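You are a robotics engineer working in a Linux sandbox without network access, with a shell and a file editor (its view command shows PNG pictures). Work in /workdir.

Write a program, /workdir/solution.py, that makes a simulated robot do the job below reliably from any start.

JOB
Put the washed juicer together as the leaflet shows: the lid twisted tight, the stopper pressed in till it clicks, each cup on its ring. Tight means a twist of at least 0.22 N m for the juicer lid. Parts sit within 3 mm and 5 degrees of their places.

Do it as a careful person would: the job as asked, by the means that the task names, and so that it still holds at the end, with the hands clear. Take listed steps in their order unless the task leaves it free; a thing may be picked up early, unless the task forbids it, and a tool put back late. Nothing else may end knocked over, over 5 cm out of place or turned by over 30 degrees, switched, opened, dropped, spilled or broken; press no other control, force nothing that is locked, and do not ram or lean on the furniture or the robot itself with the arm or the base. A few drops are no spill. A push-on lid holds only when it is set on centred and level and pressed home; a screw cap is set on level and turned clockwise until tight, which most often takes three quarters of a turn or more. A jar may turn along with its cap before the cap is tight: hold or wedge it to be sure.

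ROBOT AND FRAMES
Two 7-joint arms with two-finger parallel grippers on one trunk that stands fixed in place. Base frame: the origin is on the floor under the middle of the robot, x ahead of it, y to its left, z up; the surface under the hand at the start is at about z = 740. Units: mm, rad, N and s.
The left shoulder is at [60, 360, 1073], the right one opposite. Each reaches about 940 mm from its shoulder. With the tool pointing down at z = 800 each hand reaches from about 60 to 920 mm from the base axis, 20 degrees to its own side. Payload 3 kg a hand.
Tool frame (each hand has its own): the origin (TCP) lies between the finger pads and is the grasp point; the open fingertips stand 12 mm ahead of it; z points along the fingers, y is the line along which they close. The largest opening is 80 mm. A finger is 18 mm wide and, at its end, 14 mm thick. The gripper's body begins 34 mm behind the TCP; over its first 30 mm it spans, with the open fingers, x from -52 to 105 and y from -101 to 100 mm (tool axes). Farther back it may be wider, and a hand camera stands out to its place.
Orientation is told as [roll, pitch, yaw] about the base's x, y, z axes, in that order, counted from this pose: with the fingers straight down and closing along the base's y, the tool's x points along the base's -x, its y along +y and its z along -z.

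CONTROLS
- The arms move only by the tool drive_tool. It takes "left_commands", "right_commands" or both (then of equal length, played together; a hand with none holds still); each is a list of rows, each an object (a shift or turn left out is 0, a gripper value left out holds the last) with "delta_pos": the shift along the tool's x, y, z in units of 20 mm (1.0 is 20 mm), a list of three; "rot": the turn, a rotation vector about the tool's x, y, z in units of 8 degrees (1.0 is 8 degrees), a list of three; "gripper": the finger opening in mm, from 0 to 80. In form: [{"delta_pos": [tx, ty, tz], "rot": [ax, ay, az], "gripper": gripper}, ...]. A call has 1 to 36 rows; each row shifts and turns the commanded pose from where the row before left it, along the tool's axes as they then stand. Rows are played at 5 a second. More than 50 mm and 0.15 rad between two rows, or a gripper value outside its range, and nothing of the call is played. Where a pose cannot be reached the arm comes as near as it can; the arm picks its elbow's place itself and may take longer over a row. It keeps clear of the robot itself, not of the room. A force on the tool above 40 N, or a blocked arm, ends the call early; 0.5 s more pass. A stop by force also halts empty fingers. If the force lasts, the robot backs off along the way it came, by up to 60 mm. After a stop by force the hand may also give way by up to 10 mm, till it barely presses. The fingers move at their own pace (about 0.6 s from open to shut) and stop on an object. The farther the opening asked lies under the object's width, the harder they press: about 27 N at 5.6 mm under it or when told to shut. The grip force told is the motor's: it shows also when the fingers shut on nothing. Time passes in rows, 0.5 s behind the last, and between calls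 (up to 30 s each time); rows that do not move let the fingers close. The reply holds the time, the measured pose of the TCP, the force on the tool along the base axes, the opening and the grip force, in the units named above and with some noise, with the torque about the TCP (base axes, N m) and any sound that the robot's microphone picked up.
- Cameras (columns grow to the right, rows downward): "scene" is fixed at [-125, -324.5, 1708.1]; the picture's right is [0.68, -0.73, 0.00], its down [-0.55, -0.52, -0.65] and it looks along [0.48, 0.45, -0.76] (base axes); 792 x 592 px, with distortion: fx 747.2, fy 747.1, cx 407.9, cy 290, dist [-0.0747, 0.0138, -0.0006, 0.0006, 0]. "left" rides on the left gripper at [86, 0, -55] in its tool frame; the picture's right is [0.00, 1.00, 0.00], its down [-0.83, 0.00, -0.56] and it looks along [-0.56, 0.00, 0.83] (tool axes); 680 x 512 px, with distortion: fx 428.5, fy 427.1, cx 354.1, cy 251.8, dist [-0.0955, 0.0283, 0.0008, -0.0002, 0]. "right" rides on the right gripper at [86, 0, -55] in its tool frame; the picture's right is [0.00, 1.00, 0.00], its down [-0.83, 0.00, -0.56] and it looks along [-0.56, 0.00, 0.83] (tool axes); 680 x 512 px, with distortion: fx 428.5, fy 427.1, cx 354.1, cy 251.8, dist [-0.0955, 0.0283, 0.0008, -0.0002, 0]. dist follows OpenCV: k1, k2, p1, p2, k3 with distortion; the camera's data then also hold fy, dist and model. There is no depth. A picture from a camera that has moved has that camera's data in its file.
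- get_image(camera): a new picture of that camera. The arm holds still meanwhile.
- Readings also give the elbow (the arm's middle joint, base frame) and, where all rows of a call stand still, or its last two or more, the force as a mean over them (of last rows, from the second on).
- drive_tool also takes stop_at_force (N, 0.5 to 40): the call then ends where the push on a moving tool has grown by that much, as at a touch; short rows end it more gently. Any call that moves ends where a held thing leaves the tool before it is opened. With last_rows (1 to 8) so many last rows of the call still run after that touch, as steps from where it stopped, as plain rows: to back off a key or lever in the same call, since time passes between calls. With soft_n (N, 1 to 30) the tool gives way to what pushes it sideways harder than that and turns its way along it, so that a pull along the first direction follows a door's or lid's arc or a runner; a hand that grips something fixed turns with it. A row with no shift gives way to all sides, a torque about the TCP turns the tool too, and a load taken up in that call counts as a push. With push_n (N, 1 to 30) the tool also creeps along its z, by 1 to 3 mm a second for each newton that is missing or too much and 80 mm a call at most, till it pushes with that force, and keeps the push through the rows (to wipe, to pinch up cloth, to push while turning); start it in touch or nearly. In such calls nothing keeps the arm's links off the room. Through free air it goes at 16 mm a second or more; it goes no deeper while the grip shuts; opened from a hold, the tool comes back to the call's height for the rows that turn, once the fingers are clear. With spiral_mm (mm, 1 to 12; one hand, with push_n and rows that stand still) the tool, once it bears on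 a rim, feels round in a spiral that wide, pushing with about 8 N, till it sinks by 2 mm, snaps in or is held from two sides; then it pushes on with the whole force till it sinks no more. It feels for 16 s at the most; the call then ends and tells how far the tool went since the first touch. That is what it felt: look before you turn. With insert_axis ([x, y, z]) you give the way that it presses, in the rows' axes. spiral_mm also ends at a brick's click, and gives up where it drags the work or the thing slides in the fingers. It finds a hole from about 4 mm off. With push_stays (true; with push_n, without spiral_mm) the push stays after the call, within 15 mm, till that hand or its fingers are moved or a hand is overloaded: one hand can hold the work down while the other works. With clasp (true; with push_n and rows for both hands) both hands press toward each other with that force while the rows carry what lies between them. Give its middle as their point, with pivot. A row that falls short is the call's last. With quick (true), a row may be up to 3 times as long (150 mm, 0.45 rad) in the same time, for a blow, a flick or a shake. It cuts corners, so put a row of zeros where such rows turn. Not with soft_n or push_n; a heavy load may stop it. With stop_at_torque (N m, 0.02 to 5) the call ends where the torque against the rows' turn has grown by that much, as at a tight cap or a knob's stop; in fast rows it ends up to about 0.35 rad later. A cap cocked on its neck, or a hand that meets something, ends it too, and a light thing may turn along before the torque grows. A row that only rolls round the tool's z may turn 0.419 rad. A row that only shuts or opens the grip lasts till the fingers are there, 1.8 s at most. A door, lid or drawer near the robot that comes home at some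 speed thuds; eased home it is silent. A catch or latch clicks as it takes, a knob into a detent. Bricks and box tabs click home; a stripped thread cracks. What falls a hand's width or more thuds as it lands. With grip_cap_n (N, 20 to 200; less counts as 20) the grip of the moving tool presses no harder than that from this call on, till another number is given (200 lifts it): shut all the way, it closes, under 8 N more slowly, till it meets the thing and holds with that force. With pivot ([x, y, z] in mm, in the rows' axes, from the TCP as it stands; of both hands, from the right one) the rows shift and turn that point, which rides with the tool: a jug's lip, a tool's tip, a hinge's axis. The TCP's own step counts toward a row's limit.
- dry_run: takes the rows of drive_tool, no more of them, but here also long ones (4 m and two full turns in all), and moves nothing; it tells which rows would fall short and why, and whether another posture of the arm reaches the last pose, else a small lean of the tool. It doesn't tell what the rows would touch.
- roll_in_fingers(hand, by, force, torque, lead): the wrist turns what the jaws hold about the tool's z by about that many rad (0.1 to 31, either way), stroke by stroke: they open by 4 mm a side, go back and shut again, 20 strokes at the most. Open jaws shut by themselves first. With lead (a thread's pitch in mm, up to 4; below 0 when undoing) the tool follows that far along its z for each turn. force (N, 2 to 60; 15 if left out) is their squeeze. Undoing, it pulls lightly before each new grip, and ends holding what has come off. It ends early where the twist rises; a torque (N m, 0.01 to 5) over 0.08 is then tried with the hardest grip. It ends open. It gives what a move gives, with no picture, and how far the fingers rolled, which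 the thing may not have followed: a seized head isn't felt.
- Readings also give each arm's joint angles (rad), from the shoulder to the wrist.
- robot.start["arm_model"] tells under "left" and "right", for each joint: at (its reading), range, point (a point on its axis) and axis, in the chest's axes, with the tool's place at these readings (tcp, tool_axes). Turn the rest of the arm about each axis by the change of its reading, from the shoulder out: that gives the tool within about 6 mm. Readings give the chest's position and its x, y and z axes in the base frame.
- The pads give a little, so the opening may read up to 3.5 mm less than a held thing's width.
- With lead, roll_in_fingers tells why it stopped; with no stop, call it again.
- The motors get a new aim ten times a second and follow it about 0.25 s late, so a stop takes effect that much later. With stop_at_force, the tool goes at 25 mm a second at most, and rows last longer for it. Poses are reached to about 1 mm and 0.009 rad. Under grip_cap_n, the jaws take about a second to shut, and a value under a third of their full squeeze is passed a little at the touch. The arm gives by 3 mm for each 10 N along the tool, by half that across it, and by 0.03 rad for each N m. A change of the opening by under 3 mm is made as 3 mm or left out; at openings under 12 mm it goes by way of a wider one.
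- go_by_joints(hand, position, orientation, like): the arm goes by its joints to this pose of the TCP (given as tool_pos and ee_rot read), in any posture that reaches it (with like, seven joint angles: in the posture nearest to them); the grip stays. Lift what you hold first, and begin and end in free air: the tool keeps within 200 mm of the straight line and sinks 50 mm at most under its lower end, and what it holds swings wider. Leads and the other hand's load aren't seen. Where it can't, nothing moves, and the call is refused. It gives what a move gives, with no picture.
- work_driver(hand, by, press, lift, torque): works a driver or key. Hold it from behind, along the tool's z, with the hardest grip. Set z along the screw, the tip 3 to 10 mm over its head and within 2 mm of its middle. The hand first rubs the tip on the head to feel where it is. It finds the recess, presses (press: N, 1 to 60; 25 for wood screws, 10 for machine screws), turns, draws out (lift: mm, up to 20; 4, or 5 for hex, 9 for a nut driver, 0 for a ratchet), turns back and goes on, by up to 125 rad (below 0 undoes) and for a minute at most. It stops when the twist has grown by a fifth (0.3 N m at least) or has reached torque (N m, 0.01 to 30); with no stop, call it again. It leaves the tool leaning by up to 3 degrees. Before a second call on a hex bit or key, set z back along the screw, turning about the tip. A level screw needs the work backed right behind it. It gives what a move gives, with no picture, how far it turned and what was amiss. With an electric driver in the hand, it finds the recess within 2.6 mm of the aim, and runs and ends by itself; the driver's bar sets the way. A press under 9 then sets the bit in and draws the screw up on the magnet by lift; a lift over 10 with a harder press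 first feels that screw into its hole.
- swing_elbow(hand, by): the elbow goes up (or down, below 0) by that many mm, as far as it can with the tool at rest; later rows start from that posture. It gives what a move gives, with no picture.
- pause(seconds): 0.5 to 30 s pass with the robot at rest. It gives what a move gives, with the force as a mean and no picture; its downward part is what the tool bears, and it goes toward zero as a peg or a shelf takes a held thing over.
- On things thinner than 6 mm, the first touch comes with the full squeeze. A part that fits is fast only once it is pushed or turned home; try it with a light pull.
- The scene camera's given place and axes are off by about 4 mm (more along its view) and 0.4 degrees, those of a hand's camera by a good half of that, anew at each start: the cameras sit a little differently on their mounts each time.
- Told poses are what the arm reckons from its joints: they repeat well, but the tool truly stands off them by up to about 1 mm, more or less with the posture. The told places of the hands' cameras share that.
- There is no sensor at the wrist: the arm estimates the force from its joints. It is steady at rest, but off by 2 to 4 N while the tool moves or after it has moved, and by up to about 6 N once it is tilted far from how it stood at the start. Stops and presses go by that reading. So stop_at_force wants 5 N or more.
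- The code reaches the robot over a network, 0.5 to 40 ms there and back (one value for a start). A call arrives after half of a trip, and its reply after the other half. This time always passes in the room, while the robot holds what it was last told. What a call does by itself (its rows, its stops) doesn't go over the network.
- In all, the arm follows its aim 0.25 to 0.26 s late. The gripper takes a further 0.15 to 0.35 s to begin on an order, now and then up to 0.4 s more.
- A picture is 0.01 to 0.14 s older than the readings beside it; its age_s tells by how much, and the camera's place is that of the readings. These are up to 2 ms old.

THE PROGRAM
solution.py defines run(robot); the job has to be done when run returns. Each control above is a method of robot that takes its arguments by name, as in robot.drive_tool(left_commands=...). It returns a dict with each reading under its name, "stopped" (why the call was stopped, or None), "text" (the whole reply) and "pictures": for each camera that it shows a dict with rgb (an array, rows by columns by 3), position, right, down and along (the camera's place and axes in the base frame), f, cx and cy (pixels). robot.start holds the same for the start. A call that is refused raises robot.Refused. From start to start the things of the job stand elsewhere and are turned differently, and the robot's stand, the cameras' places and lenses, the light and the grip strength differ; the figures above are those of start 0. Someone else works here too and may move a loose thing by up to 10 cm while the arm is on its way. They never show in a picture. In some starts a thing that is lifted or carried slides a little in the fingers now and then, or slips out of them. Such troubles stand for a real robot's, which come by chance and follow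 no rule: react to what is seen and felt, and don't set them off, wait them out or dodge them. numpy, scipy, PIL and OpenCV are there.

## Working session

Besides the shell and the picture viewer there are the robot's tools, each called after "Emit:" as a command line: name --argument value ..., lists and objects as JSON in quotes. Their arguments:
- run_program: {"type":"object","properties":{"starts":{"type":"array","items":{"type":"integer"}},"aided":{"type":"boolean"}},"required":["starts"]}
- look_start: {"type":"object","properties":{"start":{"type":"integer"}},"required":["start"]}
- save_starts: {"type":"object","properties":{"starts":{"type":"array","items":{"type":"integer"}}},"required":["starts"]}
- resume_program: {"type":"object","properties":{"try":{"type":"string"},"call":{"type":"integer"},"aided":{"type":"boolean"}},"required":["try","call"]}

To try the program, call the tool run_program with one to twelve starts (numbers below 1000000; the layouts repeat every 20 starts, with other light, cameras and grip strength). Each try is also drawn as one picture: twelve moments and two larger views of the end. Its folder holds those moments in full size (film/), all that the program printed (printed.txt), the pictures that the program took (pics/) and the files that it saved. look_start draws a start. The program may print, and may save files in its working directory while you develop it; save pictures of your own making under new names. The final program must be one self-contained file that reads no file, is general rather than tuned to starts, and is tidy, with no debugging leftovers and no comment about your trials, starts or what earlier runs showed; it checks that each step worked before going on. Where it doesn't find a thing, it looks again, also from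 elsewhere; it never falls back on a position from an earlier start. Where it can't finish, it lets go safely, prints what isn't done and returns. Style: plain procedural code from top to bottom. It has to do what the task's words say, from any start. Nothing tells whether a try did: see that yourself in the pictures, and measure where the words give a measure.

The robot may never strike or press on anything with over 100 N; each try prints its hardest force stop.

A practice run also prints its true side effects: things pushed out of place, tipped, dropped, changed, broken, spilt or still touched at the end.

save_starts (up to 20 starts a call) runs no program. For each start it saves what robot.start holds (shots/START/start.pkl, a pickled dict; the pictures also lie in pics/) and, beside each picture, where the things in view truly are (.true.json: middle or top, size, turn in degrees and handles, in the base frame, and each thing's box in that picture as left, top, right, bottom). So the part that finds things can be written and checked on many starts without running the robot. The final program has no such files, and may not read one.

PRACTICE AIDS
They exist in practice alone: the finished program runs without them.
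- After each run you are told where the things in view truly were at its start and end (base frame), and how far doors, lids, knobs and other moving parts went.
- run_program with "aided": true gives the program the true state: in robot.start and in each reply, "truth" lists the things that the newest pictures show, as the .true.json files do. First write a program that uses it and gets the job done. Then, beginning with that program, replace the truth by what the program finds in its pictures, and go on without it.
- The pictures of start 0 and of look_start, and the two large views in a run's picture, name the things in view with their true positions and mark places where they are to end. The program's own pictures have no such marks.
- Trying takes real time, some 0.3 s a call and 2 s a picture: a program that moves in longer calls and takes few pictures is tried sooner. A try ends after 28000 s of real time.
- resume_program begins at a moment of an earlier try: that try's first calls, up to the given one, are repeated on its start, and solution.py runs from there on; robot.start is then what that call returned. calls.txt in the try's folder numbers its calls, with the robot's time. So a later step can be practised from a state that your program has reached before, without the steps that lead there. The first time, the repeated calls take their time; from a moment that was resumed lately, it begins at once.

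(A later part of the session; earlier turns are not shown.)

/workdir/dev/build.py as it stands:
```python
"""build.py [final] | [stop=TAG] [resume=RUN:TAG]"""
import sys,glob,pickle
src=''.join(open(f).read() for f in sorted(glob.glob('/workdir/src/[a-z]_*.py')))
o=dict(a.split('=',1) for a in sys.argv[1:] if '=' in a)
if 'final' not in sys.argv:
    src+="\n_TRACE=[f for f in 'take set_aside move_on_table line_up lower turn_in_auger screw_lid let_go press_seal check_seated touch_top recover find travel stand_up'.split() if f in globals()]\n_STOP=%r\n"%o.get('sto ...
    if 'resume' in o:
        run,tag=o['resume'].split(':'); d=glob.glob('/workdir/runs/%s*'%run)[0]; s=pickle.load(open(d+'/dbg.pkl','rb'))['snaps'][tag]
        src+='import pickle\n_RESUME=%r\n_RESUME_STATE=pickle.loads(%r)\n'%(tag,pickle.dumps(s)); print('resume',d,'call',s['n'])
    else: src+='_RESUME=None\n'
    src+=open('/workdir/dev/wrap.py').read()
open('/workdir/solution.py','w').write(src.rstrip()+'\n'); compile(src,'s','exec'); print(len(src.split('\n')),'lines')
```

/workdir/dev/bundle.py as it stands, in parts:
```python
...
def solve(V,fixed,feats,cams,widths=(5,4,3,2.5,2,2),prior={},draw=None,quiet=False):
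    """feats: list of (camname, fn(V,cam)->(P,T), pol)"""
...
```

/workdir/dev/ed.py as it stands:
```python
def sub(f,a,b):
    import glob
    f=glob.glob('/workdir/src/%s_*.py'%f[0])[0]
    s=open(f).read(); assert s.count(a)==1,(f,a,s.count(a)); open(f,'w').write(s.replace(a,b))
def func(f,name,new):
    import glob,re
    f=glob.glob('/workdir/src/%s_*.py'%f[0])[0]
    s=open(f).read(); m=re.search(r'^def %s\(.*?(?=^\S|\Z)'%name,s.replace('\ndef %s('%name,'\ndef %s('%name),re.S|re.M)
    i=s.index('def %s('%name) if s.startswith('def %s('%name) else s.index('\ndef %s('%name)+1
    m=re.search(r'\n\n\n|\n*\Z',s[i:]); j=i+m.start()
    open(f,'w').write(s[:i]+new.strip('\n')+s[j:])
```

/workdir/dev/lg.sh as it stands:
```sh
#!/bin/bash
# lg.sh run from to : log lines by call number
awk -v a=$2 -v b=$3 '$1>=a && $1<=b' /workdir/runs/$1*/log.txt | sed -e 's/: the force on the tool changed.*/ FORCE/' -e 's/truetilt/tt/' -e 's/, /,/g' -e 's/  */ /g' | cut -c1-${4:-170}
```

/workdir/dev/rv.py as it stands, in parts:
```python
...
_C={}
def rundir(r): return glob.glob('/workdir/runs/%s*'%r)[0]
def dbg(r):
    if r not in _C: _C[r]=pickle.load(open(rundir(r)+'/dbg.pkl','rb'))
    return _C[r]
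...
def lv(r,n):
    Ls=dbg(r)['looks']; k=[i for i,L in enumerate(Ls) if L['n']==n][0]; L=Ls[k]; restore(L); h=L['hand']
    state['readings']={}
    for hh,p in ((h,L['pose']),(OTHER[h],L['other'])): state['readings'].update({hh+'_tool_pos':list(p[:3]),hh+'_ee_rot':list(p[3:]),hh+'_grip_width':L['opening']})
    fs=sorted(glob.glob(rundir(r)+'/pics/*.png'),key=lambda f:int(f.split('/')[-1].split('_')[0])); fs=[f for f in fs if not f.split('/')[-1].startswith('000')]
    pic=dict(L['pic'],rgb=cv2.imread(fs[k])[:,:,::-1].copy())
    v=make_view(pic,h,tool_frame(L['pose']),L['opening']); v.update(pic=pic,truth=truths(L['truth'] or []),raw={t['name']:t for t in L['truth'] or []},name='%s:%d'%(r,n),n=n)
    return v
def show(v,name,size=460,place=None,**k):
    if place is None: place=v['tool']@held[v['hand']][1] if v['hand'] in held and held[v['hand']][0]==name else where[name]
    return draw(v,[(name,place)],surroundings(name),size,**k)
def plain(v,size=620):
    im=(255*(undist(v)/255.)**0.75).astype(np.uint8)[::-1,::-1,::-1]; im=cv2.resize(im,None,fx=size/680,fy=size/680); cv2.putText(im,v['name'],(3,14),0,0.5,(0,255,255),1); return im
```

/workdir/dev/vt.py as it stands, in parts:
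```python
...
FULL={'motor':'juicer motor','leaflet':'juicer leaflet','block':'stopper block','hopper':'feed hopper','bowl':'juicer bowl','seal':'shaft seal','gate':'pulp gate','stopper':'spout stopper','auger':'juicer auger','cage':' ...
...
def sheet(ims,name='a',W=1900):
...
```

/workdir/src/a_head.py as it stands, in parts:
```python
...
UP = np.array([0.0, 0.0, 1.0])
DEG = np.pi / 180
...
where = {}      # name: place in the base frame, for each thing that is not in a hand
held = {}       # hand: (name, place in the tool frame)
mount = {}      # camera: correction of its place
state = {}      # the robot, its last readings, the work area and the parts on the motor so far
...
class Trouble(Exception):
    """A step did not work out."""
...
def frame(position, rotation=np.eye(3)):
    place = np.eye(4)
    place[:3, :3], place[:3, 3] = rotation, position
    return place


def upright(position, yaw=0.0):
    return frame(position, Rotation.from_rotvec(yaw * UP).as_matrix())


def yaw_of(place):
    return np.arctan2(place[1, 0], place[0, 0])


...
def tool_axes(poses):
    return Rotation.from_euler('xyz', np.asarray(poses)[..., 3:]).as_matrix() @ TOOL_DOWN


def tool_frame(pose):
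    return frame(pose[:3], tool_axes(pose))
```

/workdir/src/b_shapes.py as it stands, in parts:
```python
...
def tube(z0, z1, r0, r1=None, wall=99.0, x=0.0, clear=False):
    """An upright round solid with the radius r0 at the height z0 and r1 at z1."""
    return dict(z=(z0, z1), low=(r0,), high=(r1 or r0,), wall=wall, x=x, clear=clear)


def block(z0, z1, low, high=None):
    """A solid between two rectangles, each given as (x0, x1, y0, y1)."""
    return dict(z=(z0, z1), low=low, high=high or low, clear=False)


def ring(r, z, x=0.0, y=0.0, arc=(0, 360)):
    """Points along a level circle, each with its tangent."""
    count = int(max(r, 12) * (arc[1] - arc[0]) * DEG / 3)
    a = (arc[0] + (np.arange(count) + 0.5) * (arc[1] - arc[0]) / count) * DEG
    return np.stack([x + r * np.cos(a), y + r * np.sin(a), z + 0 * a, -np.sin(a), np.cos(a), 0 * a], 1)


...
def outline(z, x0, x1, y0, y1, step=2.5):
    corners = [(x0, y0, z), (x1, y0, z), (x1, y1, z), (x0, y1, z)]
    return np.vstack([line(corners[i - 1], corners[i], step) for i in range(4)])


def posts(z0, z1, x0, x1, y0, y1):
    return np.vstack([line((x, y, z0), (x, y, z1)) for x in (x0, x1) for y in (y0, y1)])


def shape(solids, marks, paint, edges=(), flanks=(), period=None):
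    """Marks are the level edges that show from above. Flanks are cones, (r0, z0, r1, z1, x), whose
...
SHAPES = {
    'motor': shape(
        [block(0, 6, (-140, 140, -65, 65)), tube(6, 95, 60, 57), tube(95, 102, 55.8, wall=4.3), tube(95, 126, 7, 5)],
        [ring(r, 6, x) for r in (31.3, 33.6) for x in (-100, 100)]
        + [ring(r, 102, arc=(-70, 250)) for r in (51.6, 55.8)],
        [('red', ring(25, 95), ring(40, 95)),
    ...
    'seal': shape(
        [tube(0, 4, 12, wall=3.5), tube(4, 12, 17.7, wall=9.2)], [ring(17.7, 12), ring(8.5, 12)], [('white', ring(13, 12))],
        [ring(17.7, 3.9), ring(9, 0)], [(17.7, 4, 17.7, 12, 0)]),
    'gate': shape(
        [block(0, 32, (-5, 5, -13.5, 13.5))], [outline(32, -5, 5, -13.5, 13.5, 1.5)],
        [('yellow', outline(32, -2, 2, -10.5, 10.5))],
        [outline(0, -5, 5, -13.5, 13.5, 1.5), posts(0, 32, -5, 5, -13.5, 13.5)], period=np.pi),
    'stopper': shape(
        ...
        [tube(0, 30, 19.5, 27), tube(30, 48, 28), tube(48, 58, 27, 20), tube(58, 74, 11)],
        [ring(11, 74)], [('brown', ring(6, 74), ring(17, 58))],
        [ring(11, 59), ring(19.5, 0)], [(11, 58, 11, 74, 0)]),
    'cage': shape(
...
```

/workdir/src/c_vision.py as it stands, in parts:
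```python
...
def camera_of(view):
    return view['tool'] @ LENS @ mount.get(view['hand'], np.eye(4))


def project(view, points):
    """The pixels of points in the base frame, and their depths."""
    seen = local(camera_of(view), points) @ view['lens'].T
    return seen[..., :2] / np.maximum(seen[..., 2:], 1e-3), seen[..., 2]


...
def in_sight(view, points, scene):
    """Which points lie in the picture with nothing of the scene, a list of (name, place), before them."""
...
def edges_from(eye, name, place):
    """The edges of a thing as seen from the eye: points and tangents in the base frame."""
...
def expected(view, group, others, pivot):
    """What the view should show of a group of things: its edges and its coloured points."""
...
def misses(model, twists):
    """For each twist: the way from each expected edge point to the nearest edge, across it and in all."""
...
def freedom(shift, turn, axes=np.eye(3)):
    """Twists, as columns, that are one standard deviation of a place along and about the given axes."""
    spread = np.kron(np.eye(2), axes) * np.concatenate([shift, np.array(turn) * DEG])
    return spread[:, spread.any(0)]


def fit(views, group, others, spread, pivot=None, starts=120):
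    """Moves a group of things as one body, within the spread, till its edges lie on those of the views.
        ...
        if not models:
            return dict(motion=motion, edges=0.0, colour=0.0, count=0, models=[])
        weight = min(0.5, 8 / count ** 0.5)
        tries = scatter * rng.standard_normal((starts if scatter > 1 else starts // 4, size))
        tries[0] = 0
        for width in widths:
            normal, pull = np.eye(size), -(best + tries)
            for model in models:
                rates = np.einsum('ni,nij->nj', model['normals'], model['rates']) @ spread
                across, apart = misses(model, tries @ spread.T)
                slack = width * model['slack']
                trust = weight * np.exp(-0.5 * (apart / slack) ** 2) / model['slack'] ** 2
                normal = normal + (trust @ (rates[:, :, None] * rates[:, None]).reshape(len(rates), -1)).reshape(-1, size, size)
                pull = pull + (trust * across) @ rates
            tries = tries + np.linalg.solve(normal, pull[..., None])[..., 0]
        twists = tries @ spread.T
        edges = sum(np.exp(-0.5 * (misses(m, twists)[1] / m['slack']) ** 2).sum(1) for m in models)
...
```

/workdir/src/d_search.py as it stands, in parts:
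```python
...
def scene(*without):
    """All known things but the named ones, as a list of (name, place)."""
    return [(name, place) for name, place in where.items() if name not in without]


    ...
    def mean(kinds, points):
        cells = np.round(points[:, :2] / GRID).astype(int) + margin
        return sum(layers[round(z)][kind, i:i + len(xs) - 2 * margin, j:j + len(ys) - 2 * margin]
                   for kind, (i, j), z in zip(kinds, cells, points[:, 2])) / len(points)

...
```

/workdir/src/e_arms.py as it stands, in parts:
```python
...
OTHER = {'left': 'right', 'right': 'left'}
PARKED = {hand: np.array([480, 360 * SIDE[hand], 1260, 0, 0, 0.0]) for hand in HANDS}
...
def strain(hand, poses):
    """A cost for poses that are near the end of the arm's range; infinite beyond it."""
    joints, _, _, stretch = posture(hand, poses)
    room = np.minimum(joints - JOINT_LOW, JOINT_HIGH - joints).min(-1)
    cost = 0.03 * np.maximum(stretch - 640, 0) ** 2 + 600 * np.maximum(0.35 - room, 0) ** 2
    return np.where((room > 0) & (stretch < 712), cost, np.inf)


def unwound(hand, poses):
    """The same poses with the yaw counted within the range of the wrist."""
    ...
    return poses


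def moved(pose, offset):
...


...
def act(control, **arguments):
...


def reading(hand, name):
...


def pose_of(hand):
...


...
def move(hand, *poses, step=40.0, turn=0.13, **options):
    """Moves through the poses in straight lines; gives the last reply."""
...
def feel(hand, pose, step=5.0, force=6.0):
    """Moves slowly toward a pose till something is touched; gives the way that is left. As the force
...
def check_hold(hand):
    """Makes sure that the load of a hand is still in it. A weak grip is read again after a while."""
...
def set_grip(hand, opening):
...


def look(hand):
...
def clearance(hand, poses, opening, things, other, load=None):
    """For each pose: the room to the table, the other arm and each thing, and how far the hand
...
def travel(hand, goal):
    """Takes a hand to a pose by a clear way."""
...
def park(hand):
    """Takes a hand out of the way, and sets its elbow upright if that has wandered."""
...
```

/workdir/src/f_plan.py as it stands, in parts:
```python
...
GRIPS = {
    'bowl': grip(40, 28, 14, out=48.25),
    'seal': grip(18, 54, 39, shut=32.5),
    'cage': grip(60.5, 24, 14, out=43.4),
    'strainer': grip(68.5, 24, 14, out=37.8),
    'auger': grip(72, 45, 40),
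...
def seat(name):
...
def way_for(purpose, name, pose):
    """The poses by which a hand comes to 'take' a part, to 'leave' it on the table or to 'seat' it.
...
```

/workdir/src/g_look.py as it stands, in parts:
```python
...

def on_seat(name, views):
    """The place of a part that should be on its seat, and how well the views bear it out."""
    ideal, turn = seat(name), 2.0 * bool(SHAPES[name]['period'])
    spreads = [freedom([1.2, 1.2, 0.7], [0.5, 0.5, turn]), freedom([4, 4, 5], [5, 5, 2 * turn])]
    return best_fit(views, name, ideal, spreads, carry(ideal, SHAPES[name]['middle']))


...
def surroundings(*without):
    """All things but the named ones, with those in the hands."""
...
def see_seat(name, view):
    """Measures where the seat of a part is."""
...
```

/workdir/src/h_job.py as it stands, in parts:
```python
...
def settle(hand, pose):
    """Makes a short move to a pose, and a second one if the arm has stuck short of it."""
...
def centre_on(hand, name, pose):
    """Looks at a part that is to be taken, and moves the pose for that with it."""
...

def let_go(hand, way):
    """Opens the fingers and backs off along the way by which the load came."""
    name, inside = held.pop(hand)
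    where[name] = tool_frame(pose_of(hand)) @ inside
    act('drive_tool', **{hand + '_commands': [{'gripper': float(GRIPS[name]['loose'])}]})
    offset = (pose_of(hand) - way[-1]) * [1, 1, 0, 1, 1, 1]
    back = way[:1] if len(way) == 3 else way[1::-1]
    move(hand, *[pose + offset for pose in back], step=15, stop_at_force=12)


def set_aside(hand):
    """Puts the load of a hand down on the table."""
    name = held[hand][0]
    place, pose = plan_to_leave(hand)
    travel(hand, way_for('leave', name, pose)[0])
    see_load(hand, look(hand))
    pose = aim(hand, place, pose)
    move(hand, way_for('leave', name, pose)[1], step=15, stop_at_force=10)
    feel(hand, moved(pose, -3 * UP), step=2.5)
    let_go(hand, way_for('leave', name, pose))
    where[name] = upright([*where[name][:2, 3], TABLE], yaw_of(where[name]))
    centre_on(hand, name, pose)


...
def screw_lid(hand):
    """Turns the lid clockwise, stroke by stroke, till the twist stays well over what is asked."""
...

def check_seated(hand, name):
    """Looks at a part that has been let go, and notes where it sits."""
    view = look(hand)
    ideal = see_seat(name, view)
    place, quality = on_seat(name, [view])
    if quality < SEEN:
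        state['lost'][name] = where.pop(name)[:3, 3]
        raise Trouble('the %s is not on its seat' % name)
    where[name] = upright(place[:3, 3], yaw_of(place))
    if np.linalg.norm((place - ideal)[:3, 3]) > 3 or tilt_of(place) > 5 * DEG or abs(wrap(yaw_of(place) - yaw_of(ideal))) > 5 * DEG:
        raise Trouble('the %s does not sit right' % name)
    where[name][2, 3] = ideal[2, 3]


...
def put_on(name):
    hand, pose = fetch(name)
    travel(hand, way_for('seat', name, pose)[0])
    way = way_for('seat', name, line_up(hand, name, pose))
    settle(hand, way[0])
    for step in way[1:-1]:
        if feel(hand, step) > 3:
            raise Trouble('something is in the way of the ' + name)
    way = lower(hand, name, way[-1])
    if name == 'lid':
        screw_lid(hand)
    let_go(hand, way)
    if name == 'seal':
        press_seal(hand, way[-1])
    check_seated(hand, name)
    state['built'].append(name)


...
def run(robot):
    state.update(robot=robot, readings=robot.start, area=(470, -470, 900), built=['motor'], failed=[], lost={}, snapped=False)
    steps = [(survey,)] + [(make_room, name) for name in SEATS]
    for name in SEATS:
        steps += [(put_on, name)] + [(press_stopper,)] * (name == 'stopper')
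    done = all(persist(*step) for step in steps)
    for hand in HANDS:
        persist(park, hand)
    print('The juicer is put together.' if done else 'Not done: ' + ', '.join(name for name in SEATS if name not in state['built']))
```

```bash
cd /workdir/dev && export OMP_NUM_THREADS=1 OPENBLAS_NUM_THREADS=1 && cat > tune.py <<'E'
"""tune.py runs part: least squares on the edge primitives of a model, with the true places as weak priors"""
from rv import *
from scipy.optimize import least_squares
MODELS={
'gate':([13.5,5,32,0,13.5,5,5],lambda w,t,z1,z0,pw,pt,bt: shape([block(0,32,(-5,5,-13.5,13.5))],[outline(z1,-t,t,-w,w,1.5)],[('yellow', outline(32, -2, 2, -10.5, 10.5))],[outline(z0,-bt,bt,-w,w,1.5),posts(1,31,-pt,pt,-pw,pw)],period=np.pi)),
'seal':([17.7,12,8.5,12,17.7,3.9,17.7],lambda r,z,ri,zi,rb,zb,rf: shape([tube(0,4,12,wall=3.5),tube(4,12,17.7,wall=9.2)],[ring(r,z),ring(ri,zi)],[('white', ring(13, 12))],[ring(rb,zb),ring(9,0)],[(rf,4,rf,12,0)])),
'auger':([11,74,11,59,19.5,0,11],lambda r,z,r2,z2,r3,z3,rf: shape([tube(0, 30, 19.5, 27), tube(30, 48, 28), tube(48, 58, 27, 20), tube(58, 74, 11)],[ring(r,z)],[('brown', ring(6, 74), ring(17, 58))],[ring(r2,z2),ring(r3,z3)],[(rf,58,rf,74,0)])),
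'stopper':([11,24,11,13.5,5.8,0,11,5.8],lambda r,z,r2,z2,r3,z3,f1,f2: shape([tube(0, 13.5, 5.8), tube(13.5, 24, 11)], [ring(r,z)], [('orange', ring(7, 24))],[ring(r2,z2), ring(r3,z3)], [(f1, 13.5, f1, 24, 0), (f2, 0, f2, 13.5, 0)])),
'pusher':([13.9,86,25,53,18.8,0,13.7,53,14,19],lambda r,z,r2,z2,r3,z3,r4,z4,f1,f2: shape([tube(0, 43, 19), tube(43, 50, 19, 25), tube(50, 53, 25), tube(53, 86, 14), tube(86, 88, 14, 11)],[ring(r,z), ring(r2,z2)], [('dark', ring(7, 88), ring(20, 53))],[ring(r3,z3), ring(r4,z4)], [(f1, 53, f1, 85, 0), (f2, 0, f2, 43, 0)])),
}
name=sys.argv[2]; p0,make=MODELS[name]; p0=np.array(p0,float); items=[]
for r in [os.path.basename(d) for x in sys.argv[1].split(',') for d in glob.glob('/workdir/runs/%s*'%x)]:
    if not os.path.exists(rundir(r)+'/dbg.pkl'): continue
    seen={}
    for l in dbg(r)['looks']:
        t={t['name']:t for t in l['truth'] or []}.get(FULL[name])
        if not t or t['tilt']>1 or np.linalg.norm(np.array(t['centre'])-l['pose'][:3])>150: continue
        kind=(l['hand'] in l['held'],round(np.linalg.norm(np.array(t['centre'])-l['pose'][:3])/30))
        if seen.get(kind,0)>=2: continue
        seen[kind]=seen.get(kind,0)+1
        v=lv(r,l['n']); items.append((v,v['truth'][name],surroundings(name),dict(mount),kind))
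print(len(items),'views')
p=p0.copy()
for it in range(4):
    A=np.diag(np.full(len(p),1/1.5**2)); b=(p0-p)/1.5**2; errs={}
    for v,T,others,mt,kind in items:
        mount.update(mt); SHAPES[name]=make(*p); per=bool(SHAPES[name]['period'])
        sp=freedom([0.9,0.9,0.6],[.4*kind[0],.4*kind[0],per]); res=fit([v],[(name,T)],others,sp*1.5); P=res['motion']@T
        if res['edges']<.3: continue
        errs.setdefault(kind,[]).append([*((P-T)[:3,3]@upright([0,0,0],yaw_of(v['tool']@np.diag([-1,1,-1,1])))[:3,:3]),res['edges']])
        eye=camera_of(v)[:3,3]; pts,tan=edges_from(eye,name,P); ok=in_sight(v,pts,[(name,P)]+others)
        m=expected(v,[(name,P)],others,P[:3,3]); ac,ap=[x[0] for x in misses(m,np.zeros((1,6)))]
        J=[]
        for k in range(len(p)):
            q=p.copy(); q[k]+=1e-3; SHAPES[name]=make(*q); p2=edges_from(eye,name,P)[0]
            J.append(((project(v,p2[ok])[0]-m['pixels'])*m['normals']).sum(1)/1e-3 if len(p2)==len(pts) else np.zeros(ok.sum()))
        J=np.array(J).T; R=np.einsum('ni,nij->nj',m['normals'],m['rates'])@sp
        w=0.3*np.exp(-.5*(ap/m['slack']/(2 if it<2 else 1))**2)/m['slack']**2
        now=np.linalg.lstsq(sp,np.append((P-T)[:3,3],Rotation.from_matrix(res['motion'][:3,:3]).as_rotvec()),rcond=None)[0]
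        H=np.linalg.inv(R.T*w@R+np.eye(sp.shape[1])); g=R.T@(w*ac)-now; C=J.T*w@R
        A+=J.T*w@J-C@H@C.T; b+=J.T@(w*ac)-C@H@g
    if it in (0,3):
        for k in sorted(errs): print('  ',k,len(errs[k]),np.mean(errs[k],0).round(2))
    p=p+np.linalg.solve(A,b); print(p.round(2).tolist())
E
python tune.py 016,017 gate & python tune.py 016,017 seal > /tmp/s.txt; wait; cat /tmp/s.txt; python tune.py 016,017 auger
```

```text
21 views
   (False, 1) 4 [ 2.26 -0.27 -1.29  0.86]
   (False, 2) 4 [ 0.64 -1.19 -2.01  0.84]
   (False, 3) 7 [ 0.24 -0.41 -1.89  0.86]
   (False, 5) 1 [0.41 0.19 0.32 0.69]
   (True, 1) 4 [ 3.11 -0.53 -0.97  0.86]
[13.17, 4.89, 31.65, 0.27, 13.11, 4.89, 4.6]
[13.12, 4.89, 31.65, 0.54, 13.04, 4.93, 4.55]
[13.11, 4.89, 31.76, 1.07, 13.02, 4.88, 4.61]
   (False, 1) 4 [-0.36 -0.25  0.15  0.9 ]
   (False, 2) 4 [-0.33 -0.48 -0.58  0.96]
   (False, 3) 7 [-0.35  0.01  0.04  0.93]
   (False, 5) 1 [ 1.02 -0.57  0.36  0.86]
   (True, 1) 4 [ 0.33 -0.38  0.15  0.9 ]
[13.11, 4.89, 31.75, 1.23, 13.04, 4.87, 4.65]
39 views
   (False, 0) 5 [-1.49 -0.25  0.28  0.77]
   (False, 2) 1 [-0.89 -0.46  1.38  0.87]
   (False, 3) 8 [-1.26 -0.2   0.88  0.86]
   (False, 5) 5 [-0.72  0.45  1.06  0.85]
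   (True, 0) 4 [-0.06  0.58 -0.6   0.62]
   (True, 4) 6 [-0.91  0.09  0.52  0.6 ]
   (True, 5) 3 [-1.19  0.24  0.73  0.72]
[17.96, 11.65, 8.54, 11.98, 17.98, 3.63, 18.03]
[18.04, 11.43, 8.54, 11.93, 18.06, 3.64, 18.07]
[18.08, 11.28, 8.54, 11.82, 18.1, 3.57, 18.08]
   (False, 0) 5 [-0.38 -0.27 -0.04  0.85]
   (False, 2) 1 [ 0.28 -0.48  0.31  0.9 ]
   (False, 3) 8 [-0.17 -0.2  -0.27  0.9 ]
   (False, 5) 5 [0.28 0.69 0.25 0.88]
   (True, 0) 4 [ 0.02  0.55 -0.44  0.65]
   (True, 4) 6 [-0.54  0.14  0.18  0.63]
   (True, 5) 3 [-0.54  0.51  0.07  0.76]
[18.09, 11.24, 8.54, 11.79, 18.11, 3.56, 18.08]
28 views
   (False, 1) 3 [-0.5   0.25 -1.75  0.77]
   (False, 3) 1 [-1.73 -0.47 -0.18  0.34]
   (False, 4) 5 [-1.05  0.55 -0.94  0.72]
   (False, 5) 2 [-0.44 -0.49 -0.06  0.31]
   (True, 1) 6 [-0.73  0.38 -0.88  0.64]
   (True, 2) 1 [-1.34 -1.02 -0.06  0.42]
   (True, 3) 3 [-0.54 -0.26 -0.03  0.44]
   (True, 5) 1 [ 0.01 -0.35 -0.21  0.44]
[10.99, 72.65, 11.06, 57.45, 19.81, -1.14, 11.01]
[10.93, 72.36, 11.04, 57.19, 19.96, -0.99, 10.95]
[10.99, 72.47, 11.03, 57.3, 19.98, -0.78, 10.93]
   (False, 1) 3 [-0.12  0.18 -0.52  0.77]
   (False, 4) 5 [-0.45  0.65 -0.17  0.74]
   (False, 5) 1 [-1.18  0.19 -0.14  0.31]
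   (True, 1) 6 [-0.22  0.28 -0.08  0.61]
   (True, 2) 1 [-0.71 -1.02 -0.39  0.35]
   (True, 3) 2 [ 0.87 -0.71  1.    0.47]
   (True, 5) 1 [ 0.52 -0.38  0.16  0.4 ]
[10.99, 72.48, 11.01, 57.33, 19.99, -0.72, 10.9]
```

```bash
cd /workdir/dev && python - <<'E'
from ed import *
sub('b','''[ring(17.7, 12), ring(8.5, 12)], [('white', ring(13, 12))],
        [ring(17.7, 3.9), ring(9, 0)], [(17.7, 4, 17.7, 12, 0)]),''','''[ring(18.1, 11.3), ring(8.5, 11.8)], [('white', ring(13, 12))],
        [ring(18.1, 3.6), ring(9, 0)], [(18.1, 4, 18.1, 12, 0)]),''')
sub('b','''[outline(32, -5, 5, -13.5, 13.5, 1.5)],''','''[outline(31.7, -4.9, 4.9, -13.1, 13.1, 1.5)],''')
sub('b','''[outline(0, -5, 5, -13.5, 13.5, 1.5), posts(0, 32, -5, 5, -13.5, 13.5)]''','''[outline(1.1, -4.7, 4.7, -13.1, 13.1, 1.5), posts(1, 31, -4.9, 4.9, -13.1, 13.1)]''')
sub('b','''[ring(11, 74)], [('brown', ring(6, 74), ring(17, 58))],
        [ring(11, 59), ring(19.5, 0)]''','''[ring(11, 72.6)], [('brown', ring(6, 74), ring(17, 58))],
        [ring(11, 57.5), ring(20, -0.5)]''')
func('h','screw_lid','''
def twist(hand, last_yaw):
    """Turns the lid that a hand grips clockwise, at most to a yaw; tells whether it is tight then.
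    The torque reading is noisy, so it has to stay well over what is asked."""
    torques = []
    for _ in range(60):
        left = pose_of(hand)[5] - last_yaw
        if left < 6 * DEG:
            return False
        if len(torques) > 7 or not torques:
            rows = [{'rot': [0, 0, 0.42]}] * min(int(left / (3.4 * DEG)), 16)
            torques = [0.0] if act('drive_tool', **{hand + '_commands': rows}, push_n=5, stop_at_torque=0.4)['stopped'] else []
        else:
            act('drive_tool', **{hand + '_commands': [{'rot': [0, 0, 0.15]}, {}, {}]})
            torques.append(reading(hand, 'wrist_torque')[2])
            if torques[-1] > 0.7 or np.mean(torques[-2:]) > 0.55 or sum(torques[-6:]) > 6 * 0.42:
                return True
    return False


def tighten_lid():
    """Screws the lid down, stroke by stroke."""
    hand, hold = 'left' if where['lid'][1, 3] > 150 else 'right', GRIPS['lid']
    poses = unwound(hand, [[*where['lid'][:3, 3] + hold['z'] * UP, 0, 0, yaw] for yaw in np.arange(0, 360, 10) * DEG])
    poses = poses[np.argsort(poses[:, 5])]
    room, beyond = clearance(hand, poses, hold['wide'], scene('lid'), PARKED[OTHER[hand]])
    free = np.nonzero((strain(hand, poses) < strain(hand, poses).min() + 5) & (room.min(1) > 12) & (beyond == 0))[0]
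    stroke = poses[max(np.split(free, np.nonzero(np.diff(free) > 1)[0] + 1), key=len)]
    if len(stroke) < 3:
        raise Trouble('no room to turn the lid')
    pose, tight = reach_for('lid', hand, stroke[-1]), False
    for _ in range(8):
        settle(hand, pose)
        set_grip(hand, 0)
        tight = twist(hand, stroke[0, 5])
        end = pose_of(hand)
        move(hand, end + [0, 0, 0, 0, 0, 1 * DEG])
        set_grip(hand, hold['wide'])
        if tight:
            break
        pose[:3] = end[:3]
        move(hand, pose, turn=0.4)
    move(hand, moved(pose_of(hand), 75 * UP), step=15, stop_at_force=12)
    where['lid'][2, 3] = seat('lid')[2, 3]
    if not tight:
        raise Trouble('the lid does not get tight')
    check_seated(hand, 'lid')
''')
func('h','take','''
def reach_for(name, hand, pose):
    """Brings the open fingers round a part; gives the pose in which they are to shut."""
    park(OTHER[hand])
    set_grip(hand, GRIPS[name]['wide'])
    travel(hand, way_for('take', name, pose)[0])
    pose = centre_on(hand, name, pose)
    move(hand, moved(pose, -45 * tool_axes(pose)[:, 2]), step=15, stop_at_force=10)
    if feel(hand, pose) > 3.5:
        raise Trouble('something is in the way to the ' + name)
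    return centre_on(hand, name, pose)


def take(name, key, pose):
    hand = key[0]
    state['failed'].append((name, key))
    pose = reach_for(name, hand, pose)
    settle(hand, pose)
    act('drive_tool', **{hand + '_commands': [{'gripper': GRIPS[name]['shut']}, {}]})
    held[hand] = (name, np.linalg.inv(tool_frame(pose_of(hand))) @ where.pop(name))
    check_hold(hand)
    state['failed'].pop()
    move(hand, moved(pose, 30 * UP), step=12)
    check_hold(hand)
''')
sub('h','''    if name == 'lid':
        screw_lid(hand)
    let_go(hand, way)
''','''    let_go(hand, way)
''')
sub('h','''    check_seated(hand, name)
    state['built'].append(name)''','''    check_seated(hand, name, 4 if name == 'lid' else 0)
    state['built'].append(name)''')
sub('h','''def check_seated(hand, name):
    """Looks at a part that has been let go, and notes where it sits."""
    view = look(hand)
    ideal = see_seat(name, view)
    place, quality = on_seat(name, [view])
''','''def check_seated(hand, name, high=0):
    """Looks at a part that has been let go, so high over its seat, and notes where it sits."""
    view = look(hand)
    ideal = frame(high * UP) @ see_seat(name, view)
    place, quality = on_seat(name, ideal, [view])
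''')
sub('g','''def on_seat(name, views):
    """The place of a part that should be on its seat, and how well the views bear it out."""
    ideal, turn = seat(name), 2.0 * bool(SHAPES[name]['period'])
''','''def on_seat(name, ideal, views):
    """The place of a part that should be on its seat, and how well the views bear it out."""
    turn = 2.0 * bool(SHAPES[name]['period'])
''')
sub('g',"on_seat(name, views)\n    if views","on_seat(name, seat(name), views)\n    if views")
sub('h',"steps += [(put_on, name)] + [(press_stopper,)] * (name == 'stopper')","steps += [(put_on, name)] + {'lid': [(tighten_lid,)], 'stopper': [(press_stopper,)]}.get(name, [])")
sub('h',"    feel(hand, moved(pose, -3 * UP), step=2.5)\n    let_go(hand, way_for('leave'","    feel(hand, moved(pose, -8 * UP), step=2.5)\n    let_go(hand, way_for('leave'")
E
cd .. && sed -i 's/screw_lid/twist reach_for/' dev/build.py && python dev/build.py resume=017_start28:'put_on lid'
```

```text
resume /workdir/runs/017_start28 call 209
1466 lines
```

Emit:
resume_program --try "017_start28" --call 209 --aided true

```text
start 28: the program ran to its end; ended at 564 s after 231 calls; force stops 0; side effects: none; picture: runs/018_start28/film.png
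truly, at the start (base frame, mm): juicer motor middle [655.0, 97.0, 803.0], turned -88.0 degrees; juicer bowl middle [821.0, 394.0, 765.0], turned 0.0 degrees; shaft seal middle [479.0, 172.0, 746.0], turned -111.0 degrees; sweeper cage middle [538.0, 336.0, 767.0], turned -156.0 degrees; juice strainer middle [409.0, 536.0, 772.0], turned 94.0 degrees; juicer auger middle [489.0, -51.0, 777.0], turned 144.0 degrees; feed hopper middle [671.0, -340.0, 762.0], turned -155.0 degrees; food pusher middle [531.0, -148.0, 784.0], turned -12.0 degrees; pulp gate middle [415.0, 186.0, 756.0], turned -77.0 degrees; juice cup middle [542.0, 490.0, 778.0], turned 154.0 degrees; pulp cup middle [512.0, -338.0, 778.0], turned 75.0 degrees; juicer lid middle [653.0, -164.0, 787.0], turned 78.0 degrees; spout stopper middle [539.0, 43.0, 752.0], turned -1.0 degrees; stopper block middle [485.0, 100.0, 749.0], turned -90.0 degrees
truly, at the end (base frame, mm): juicer motor middle [655.0, 97.0, 803.0], turned -88.0 degrees; juicer bowl middle [652.0, 101.0, 860.0], turned -90.0 degrees; sweeper cage middle [655.0, 97.0, 866.0], turned 177.0 degrees; juice strainer middle [655.0, 97.0, 871.0], turned 40.0 degrees; juicer auger middle [655.0, 97.0, 885.0], turned 152.0 degrees; feed hopper middle [671.0, -340.0, 762.0], turned -155.0 degrees; food pusher middle [531.0, -148.0, 784.0], turned -12.0 degrees; pulp gate middle [656.0, 16.0, 864.0], turned -89.0 degrees; juice cup middle [542.0, 490.0, 778.0], turned 154.0 degrees; pulp cup middle [512.0, -338.0, 778.0], turned 75.0 degrees; juicer lid middle [656.0, 98.0, 922.0], turned -101.0 degrees; spout stopper middle [657.0, 174.0, 872.0], turned -174.0 degrees
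Trouble: the stopper is not on its seat
Trouble: the stopper is not to be seen
Trouble: the stopper is not to be seen
Not done: stopper, hopper, pusher, pulp cup, juice cup
calls 231 looks 56 cpu 20
```

```bash
cd /workdir; dev/lg.sh 018 24 125 150 | grep -v travel
```

```text
 24 311.0 . r 4 [656.4,96.4,963.5] [-0.2,0.3,3.1] F [2.0,-0.9,-0.3] Tz 0.03 w 49.7 40.0 j3 0.204 
 25 312.5 . r 5 [656.6,96.8,959.6] [0.0,0.1,3.0] F [1.3,-1.6,1.4] Tz 0.04 w 49.7 40.0 j3 0.204 stopped in row 5 (right hand) FORCE
 26 313.7 . r 4 [656.7,96.8,959.7] [-0.1,0.2,3.0] F [1.1,-2.0,0.8] Tz 0.03 w 49.7 39.7 j3 0.202 stopped in row 3 (right hand) FORCE
 26 313.7 let_go right
 27 314.8 . r 1 [656.7,96.8,959.7] [-0.1,0.2,3.0] F [2.3,-2.3,0.8] Tz 0.04 w 69.7 0.3 j3 0.202 
 28 318.1 . r 5 [657.0,95.9,1030.2] [-0.1,0.2,3.0] F [1.2,-0.5,-0.3] Tz 0.02 w 69.7 0.0 j3 0.206 
 28 318.1 check_seated right lid
 29 318.1 fit bowl q 0.49 moved [0.0,-0.9,-0.4] yaw -0.4 tilt 0.0 ERR [1.1,-2.1,-0.4] yaw -0.4 tt 0 age 0
 29 318.1 fit lid q 0.62 moved [-0.4,1.2,0.1] yaw 0.0 tilt 0.2 ERR [-0.1,-0.5,-0.4] yaw 0.0 tt 0 age 0
 29 318.1 ===== tighten_lid cpu 3
 29 318.1 reach_for lid right
 30 319.9 . r 1 [657.1,95.8,1030.0] [-0.1,0.2,3.0] F [1.1,-0.5,-0.3] Tz 0.02 w 72.7 0.1 j3 0.206 
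 32 326.8 . r 32 [656.7,95.9,1034.9] [0.0,0.1,220.3] F [0.9,-0.6,0.0] Tz 0.03 w 72.7 0.1 j3 0.74 
 33 326.8 fit lid q 0.63 moved [0.5,0.1,0.5] yaw 0.0 tilt 0.0 ERR [0.6,-0.4,0.0] yaw 0.0 tt 0 age 0
 34 328.9 . r 2 [656.9,96.4,1004.5] [0.0,0.0,219.7] F [0.3,-3.2,-0.4] Tz 0.03 w 72.7 0.1 j3 0.728 
 35 331.2 . r 9 [656.7,96.8,960.5] [0.0,0.0,220.3] F [0.6,-1.2,-1.8] Tz 0.08 w 72.7 0.0 j3 0.747 
 36 331.2 fit lid q 0.65 moved [0.1,0.0,0.1] yaw 0.0 tilt 0.0 ERR [0.7,-0.4,-0.4] yaw 0.0 tt 0 age 0
 37 332.2 . r 1 [656.8,96.7,960.0] [0.0,0.0,219.7] F [0.3,-0.6,-1.8] Tz 0.06 w 72.7 0.1 j3 0.745 
 38 333.9 . r 1 [656.6,97.0,960.3] [0.1,0.0,219.7] F [0.4,-0.6,-1.9] Tz 0.05 w 49.2 40.0 j3 0.745 
 38 333.9 twist right
 39 338.0 . r 16 [656.8,96.5,959.1] [0.1,0.1,166.1] F [-0.7,0.2,3.6] Tz 0.13 w 49.2 40.0 j3 0.599 
 40 341.7 . r 16 [656.4,97.0,957.9] [0.1,0.1,112.3] F [-0.4,-1.2,5.9] Tz 0.04 w 49.2 39.9 j3 0.447 
 41 345.4 . r 16 [656.3,96.6,956.7] [0.1,0.1,58.7] F [1.1,0.3,4.9] Tz 0.13 w 49.2 39.6 j3 0.293 
 42 348.6 . r 16 [656.3,96.8,956.3] [0.0,-0.1,32.2] F [2.2,-2.4,2.4] Tz -0.05 w 49.0 39.6 j3 0.215 stopped in row 10 (right hand): the torque grew by 
 43 349.7 . r 3 [656.3,96.9,956.3] [0.0,-0.1,31.0] F [1.8,-1.8,2.7] Tz -0.01 w 49.0 39.3 j3 0.211 
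 44 350.9 . r 3 [656.2,96.4,956.3] [0.0,-0.1,30.4] F [1.6,-3.1,2.7] Tz 0.27 w 49.0 39.0 j3 0.209 
 45 352.0 . r 3 [656.0,96.3,956.3] [0.0,-0.1,30.2] F [2.1,-2.3,2.7] Tz 0.8 w 49.0 38.7 j3 0.209 
 46 352.7 . r 1 [656.1,96.3,956.3] [0.0,0.0,30.2] F [0.0,-4.1,2.9] Tz 0.62 w 49.0 39.3 j3 0.209 
 47 353.8 . r 1 [656.4,96.7,956.6] [0.0,-0.1,29.7] F [2.0,-1.5,2.2] Tz -0.04 w 72.0 0.1 j3 0.208 
 48 357.3 . r 5 [656.6,96.7,1031.1] [0.0,-0.1,29.7] F [1.2,0.8,-0.4] Tz -0.09 w 72.0 0.1 j3 0.213 
 48 357.3 check_seated right lid
 49 357.3 fit bowl q 0.52 moved [-0.7,0.6,-0.7] yaw -3.8 tilt 0.0 ERR [0.6,-1.3,-0.7] yaw -0.1 tt 0 age 0
 49 357.3 fit lid q 0.61 moved [-0.2,0.6,-0.0] yaw 0.0 tilt 0.3 ERR [-0.5,-0.7,0.5] yaw 0.0 tt 0 age 0
 49 357.3 ===== put_on gate cpu 5
 49 357.3 take gate ('right',-15,0,0)
 49 357.3 reach_for gate right
 50 359.0 . r 1 [656.6,96.7,1031.5] [0.0,0.0,29.7] F [0.7,0.4,-0.2] Tz -0.1 w 48.1 0.1 j3 0.213 
 52 363.3 . r 19 [418.5,168.0,847.6] [0.2,-14.9,103.8] F [1.0,-0.8,0.2] Tz 0.02 w 48.1 0.0 j3 0.492 
 53 363.3 fit gate q 0.82 moved [-0.1,-1.3,-0.2] yaw -0.6 tilt 0.0 ERR [-0.7,-0.7,-0.2] yaw 0.3 tt 0 age 0
 54 365.2 . r 2 [417.4,174.2,818.8] [0.2,-14.9,103.3] F [0.9,-0.4,0.6] Tz 0.04 w 48.1 0.1 j3 0.456 
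 55 367.7 . r 10 [415.2,185.2,775.4] [0.0,-15.1,103.0] F [2.0,-0.9,2.1] Tz 0.15 w 48.1 0.1 j3 0.405 
 56 367.7 fit gate q 0.83 moved [0.9,-0.4,0.4] yaw -0.8 tilt 0.0 ERR [0.2,-1.1,0.4] yaw -0.6 tt 0 age 0
 57 368.6 . r 1 [415.1,185.4,775.5] [0.0,-15.1,102.5] F [1.8,-1.1,1.6] Tz 0.1 w 48.1 0.1 j3 0.401 
 58 369.3 . r 1 [415.0,185.3,774.1] [0.0,-15.1,102.5] F [2.2,-1.0,1.5] Tz 0.13 w 48.1 0.2 j3 0.4 
 59 371.1 . r 2 [415.0,184.8,774.4] [-0.3,-14.8,102.6] F [1.4,-1.0,0.6] Tz 0.07 w 24.6 40.0 j3 0.391 
 60 372.3 . r 3 [415.1,184.5,805.3] [0.0,-15.2,102.5] F [1.7,-0.9,0.5] Tz 0.02 w 24.6 39.9 j3 0.433 
 62 376.3 . r 17 [653.3,13.4,932.9] [0.1,-14.9,88.6] F [2.1,0.7,1.6] Tz 0.03 w 24.6 40.3 j3 0.429 
 62 376.3 line_up right gate
 63 376.3 fit gate q 0.71 moved [0.3,-0.5,0.7] yaw 1.0 tilt 0.6 ERR [0.7,-0.8,0.2] yaw 0.4 tt 0 age 0
 63 376.3 fit bowl q 0.50 moved [-0.9,1.0,-0.0] yaw 0.7 tilt 0.0 ERR [-0.4,-0.3,-0.0] yaw 0.6 tt 0 age 0
 64 377.2 . r 1 [653.8,13.9,931.8] [-0.2,-15.3,88.7] F [1.0,0.3,1.3] Tz -0.01 w 24.6 39.5 j3 0.433 
 65 377.9 . r 1 [654.2,14.9,931.6] [-0.4,-15.5,88.8] F [1.2,0.2,0.8] Tz -0.02 w 24.6 40.1 j3 0.435 
 66 379.7 . r 6 [653.5,13.9,903.9] [-0.2,-15.4,89.1] F [1.7,0.5,1.2] Tz 0.13 w 24.6 40.0 j3 0.424 
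 66 379.7 lower right gate
 66 379.7 line_up right gate
 67 379.7 fit gate q 0.75 moved [0.1,-0.6,0.2] yaw -0.0 tilt 0.5 ERR [0.1,-1.7,0.3] yaw -0.1 tt 1 age 0
 67 379.7 fit bowl q 0.66 moved [-0.7,-0.9,0.4] yaw 0.4 tilt 0.0 ERR [-1.1,-1.3,0.4] yaw 1.0 tt 0 age 0
 68 380.8 . r 1 [654.1,14.2,903.9] [-0.1,-16.2,89.0] F [1.3,0.6,2.8] Tz 0.02 w 24.6 39.9 j3 0.433 
 69 381.5 . r 1 [652.7,14.0,902.9] [-0.2,-15.6,89.4] F [1.1,1.0,2.6] Tz -0.05 w 24.6 40.2 j3 0.428 
 70 382.6 . r 3 [654.2,13.9,895.6] [-0.2,-15.7,89.3] F [1.5,1.3,3.0] Tz 0.07 w 24.6 40.2 j3 0.426 
 71 384.5 . r 7 [653.8,13.7,882.3] [-0.3,-16.2,89.0] F [2.3,1.0,6.0] Tz 0.08 w 24.6 40.0 j3 0.422 
 71 384.5 let_go right
 72 385.9 . r 1 [653.8,13.7,882.4] [-0.3,-16.2,89.0] F [1.2,0.9,0.7] Tz 0.09 w 40.5 0.0 j3 0.422 
 73 388.3 . r 4 [653.1,13.7,928.1] [-0.3,-16.2,89.0] F [-0.1,-0.1,1.6] Tz 0.03 w 40.5 0.1 j3 0.445 
 73 388.3 check_seated right gate
 74 388.3 fit bowl q 0.50 moved [0.4,1.0,0.1] yaw -0.1 tilt 0.0 ERR [-0.8,-0.3,0.1] yaw 1.0 tt 0 age 0
 74 388.3 fit gate q 0.71 moved [-0.5,0.5,0.3] yaw -0.8 tilt 0.6 ERR [-0.0,-0.1,0.3] yaw 0.1 tt 0 age 0
 74 388.3 ===== put_on stopper cpu 6
 74 388.3 take stopper ('left',-15,0,0)
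 74 388.3 reach_for stopper left
 76 394.3 . r 25 [482.8,-360.6,1261.2] [0.1,0.4,0.2] F [1.1,0.2,2.1] Tz 0.11 w 40.5 0.1 j3 0.131 
 77 395.5 . l 1 [479.8,359.9,1260.0] [0.1,-0.3,-0.1] F [1.3,1.7,1.1] Tz -0.07 w 44.2 0.1 j3 -0.002 
 79 400.6 . l 23 [521.6,34.4,837.9] [-0.1,-14.7,30.1] F [0.1,0.8,0.9] Tz -0.17 w 44.2 0.0 j3 0.339 
 80 400.6 fit stopper q 0.53 moved [-2.1,-1.6,-0.5] yaw 0.0 tilt 0.0 ERR [-1.6,-0.1,-0.5] yaw 0.0 tt 0 age 0
 81 402.6 . l 3 [527.7,37.1,808.0] [0.2,-15.2,30.0] F [0.5,0.3,1.9] Tz -0.15 w 44.2 0.0 j3 0.288 
 82 404.9 . l 9 [537.1,42.7,766.0] [0.1,-15.2,30.0] F [0.5,0.7,0.8] Tz -0.24 w 44.2 0.0 j3 0.25 
 83 404.9 fit stopper q 0.49 moved [0.7,0.6,-0.2] yaw 0.0 tilt 0.0 ERR [-0.9,0.5,-0.2] yaw 0.0 tt 0 age 0
 84 405.8 . l 1 [538.6,43.2,764.8] [-0.1,-14.7,30.0] F [0.2,0.4,1.0] Tz -0.19 w 44.2 0.1 j3 0.253 
 85 406.5 . l 1 [538.5,43.6,764.8] [-0.3,-15.4,30.1] F [0.9,0.9,0.8] Tz -0.02 w 44.2 0.1 j3 0.241 
 86 408.0 . l 2 [538.5,43.5,764.8] [-0.3,-15.4,30.1] F [0.8,0.8,1.2] Tz -0.09 w 19.8 40.7 j3 0.241 
 87 409.1 . l 3 [537.5,44.2,794.8] [0.0,-14.7,30.0] F [0.1,1.2,0.1] Tz -0.23 w 19.8 40.5 j3 0.288 
 89 414.9 . l 26 [655.2,185.8,923.1] [0.0,-15.0,-89.8] F [0.3,-0.3,1.5] Tz -0.01 w 19.8 39.8 j3 0.768 
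 89 414.9 line_up left stopper
 90 414.9 fit stopper q 0.53 moved [0.4,-5.9,-3.2] yaw -0.1 tilt 5.9 ERR [0.8,-4.3,-3.9] yaw 0.0 tt 0 age 0
 90 414.9 fit bowl q 0.54 moved [0.2,-1.7,-0.5] yaw -1.9 tilt 0.0 ERR [-0.5,-1.8,-0.5] yaw -0.9 tt 0 age 0
 91 416.0 . l 1 [657.6,188.7,926.8] [-0.7,-8.9,-90.3] F [-0.8,0.6,1.2] Tz -0.16 w 19.8 39.9 j3 0.707 
 92 416.7 . l 1 [657.6,187.3,926.9] [-0.2,-9.2,-90.4] F [0.0,1.0,1.4] Tz -0.25 w 19.8 39.9 j3 0.71 
 93 418.4 . l 6 [656.6,188.0,896.9] [-0.3,-9.2,-89.9] F [1.1,1.1,0.7] Tz -0.08 w 20.5 39.9 j3 0.674 
 93 418.4 lower left stopper
 93 418.4 line_up left stopper
 94 418.4 fit stopper q 0.50 moved [0.1,0.5,0.2] yaw 0.0 tilt 0.3 ERR [0.2,-3.0,-3.3] yaw 0.0 tt 6 age 0
 94 418.4 fit bowl q 0.50 moved [0.2,1.1,-0.5] yaw 0.6 tilt 0.0 ERR [-0.3,-0.8,-0.5] yaw -0.3 tt 0 age 0
 95 419.3 . l 1 [656.6,187.8,897.2] [-0.7,-8.9,-90.3] F [1.1,0.7,1.2] Tz -0.03 w 20.7 40.2 j3 0.672 
 96 420.1 . l 1 [657.4,188.6,897.2] [-1.0,-9.3,-89.8] F [0.3,0.8,1.6] Tz -0.01 w 20.7 40.8 j3 0.675 
 97 421.4 . l 4 [656.1,188.2,889.5] [-0.3,-9.2,-90.4] F [0.7,1.4,2.6] Tz -0.24 w 20.7 40.2 j3 0.667 
 98 422.7 . l 5 [656.0,188.8,888.9] [-0.2,-9.2,-90.4] F [-0.4,0.1,4.5] Tz -0.19 w 20.7 40.1 j3 0.665 stopped in row 4 (left hand) FORCE
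 99 424.3 . l 5 [657.1,188.1,885.1] [-0.5,-9.0,-89.9] F [1.1,2.1,5.3] Tz -0.12 w 20.7 39.3 j3 0.654 stopped in row 5 (left hand) FORCE
 100 425.4 . l 3 [656.0,189.0,878.7] [-0.6,-9.3,-89.9] F [1.7,1.1,5.4] Tz -0.19 w 20.7 40.0 j3 0.653 
 100 425.4 let_go left
 101 426.3 . l 1 [655.1,189.4,876.6] [-1.0,-9.0,-89.8] F [1.3,1.1,1.4] Tz -0.09 w 37.5 0.0 j3 0.648 
 102 428.8 . l 4 [655.4,189.6,926.3] [-1.0,-9.1,-89.8] F [0.9,1.7,0.2] Tz -0.19 w 37.5 0.0 j3 0.702 
 102 428.8 check_seated left stopper
 103 428.8 fit bowl q 0.47 moved [0.2,0.3,-0.6] yaw 0.7 tilt 0.0 ERR [-0.1,-1.5,-0.6] yaw -0.7 tt 0 age 0
 103 428.8 fit stopper q 0.23 moved [-0.4,0.8,-0.4] yaw 0.0 tilt 0.0 ERR [-1.2,13.5,-7.4] yaw 0.0 tt 90 age 0
 103 428.8 !!! check_seated the stopper is not on its seat
 103 428.8 recover
 104 432.0 . l 5 [655.2,189.5,985.6] [-0.9,-9.1,-89.8] F [1.0,2.3,1.1] Tz -0.18 w 37.5 0.1 j3 0.749 
 104 432.0 find stopper
 105 433.8 . l 1 [655.2,189.4,985.8] [-1.0,-9.0,-89.8] F [0.9,2.1,1.3] Tz -0.18 w 79.8 0.0 j3 0.749 
 107 436.4 . l 10 [555.0,288.5,939.0] [-0.2,-10.5,-45.2] F [0.6,0.0,1.0] Tz -0.21 w 79.8 0.0 j3 0.707 
 110 438.9 . l 9 [513.3,187.7,940.0] [0.2,-10.0,0.5] F [1.8,0.6,-0.2] Tz -0.21 w 79.8 0.0 j3 0.86 
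 113 440.7 . l 6 [553.4,84.3,939.4] [0.2,-10.0,44.8] F [1.2,1.6,0.2] Tz -0.08 w 79.8 0.1 j3 0.822 
 114 440.7 fit stopper q 0.24 moved [0.1,-1.8,-4.9] yaw -0.0 tilt 1.8 ERR [-0.3,10.8,-11.9] yaw 0.0 tt 90 age 0
 114 440.7 search stopper q 0.09 [740.0,43.2] ERR [83.0,-130.8,-120.0] yaw 0.0 tt 90 age 0
 116 444.6 . l 14 [560.8,330.2,1084.8] [-0.2,0.1,69.8] F [0.2,2.4,0.5] Tz -0.16 w 79.8 0.0 j3 0.646 
 119 447.7 . l 12 [640.0,340.3,1085.1] [-0.2,0.1,0.2] F [-0.7,2.0,1.6] Tz 0.04 w 79.8 0.1 j3 0.613 
 122 449.5 . l 5 [640.5,340.0,1084.9] [0.2,21.7,0.0] F [-0.2,1.9,2.0] Tz 0.05 w 79.8 0.1 j3 0.639 
 125 451.6 . l 7 [449.0,340.1,1085.5] [-0.2,28.2,-0.3] F [-0.1,1.6,1.1] Tz -0.06 w 79.8 0.0 j3 0.592 
```

```bash
cd /workdir/dev && export OMP_NUM_THREADS=1 OPENBLAS_NUM_THREADS=1 && cat > t10.py <<'E'
from rv import *
ims=[]
for n in (80,83,90,94):
    v=lv('018',n)
    ims+=[show(v,'stopper',450,v['truth']['stopper'] if n<94 else None)]
for n in (90,94,103): ims+=[plain(lv('018',n),620)]
sheet(ims)
E
python t10.py
```

```text
(no output)
```

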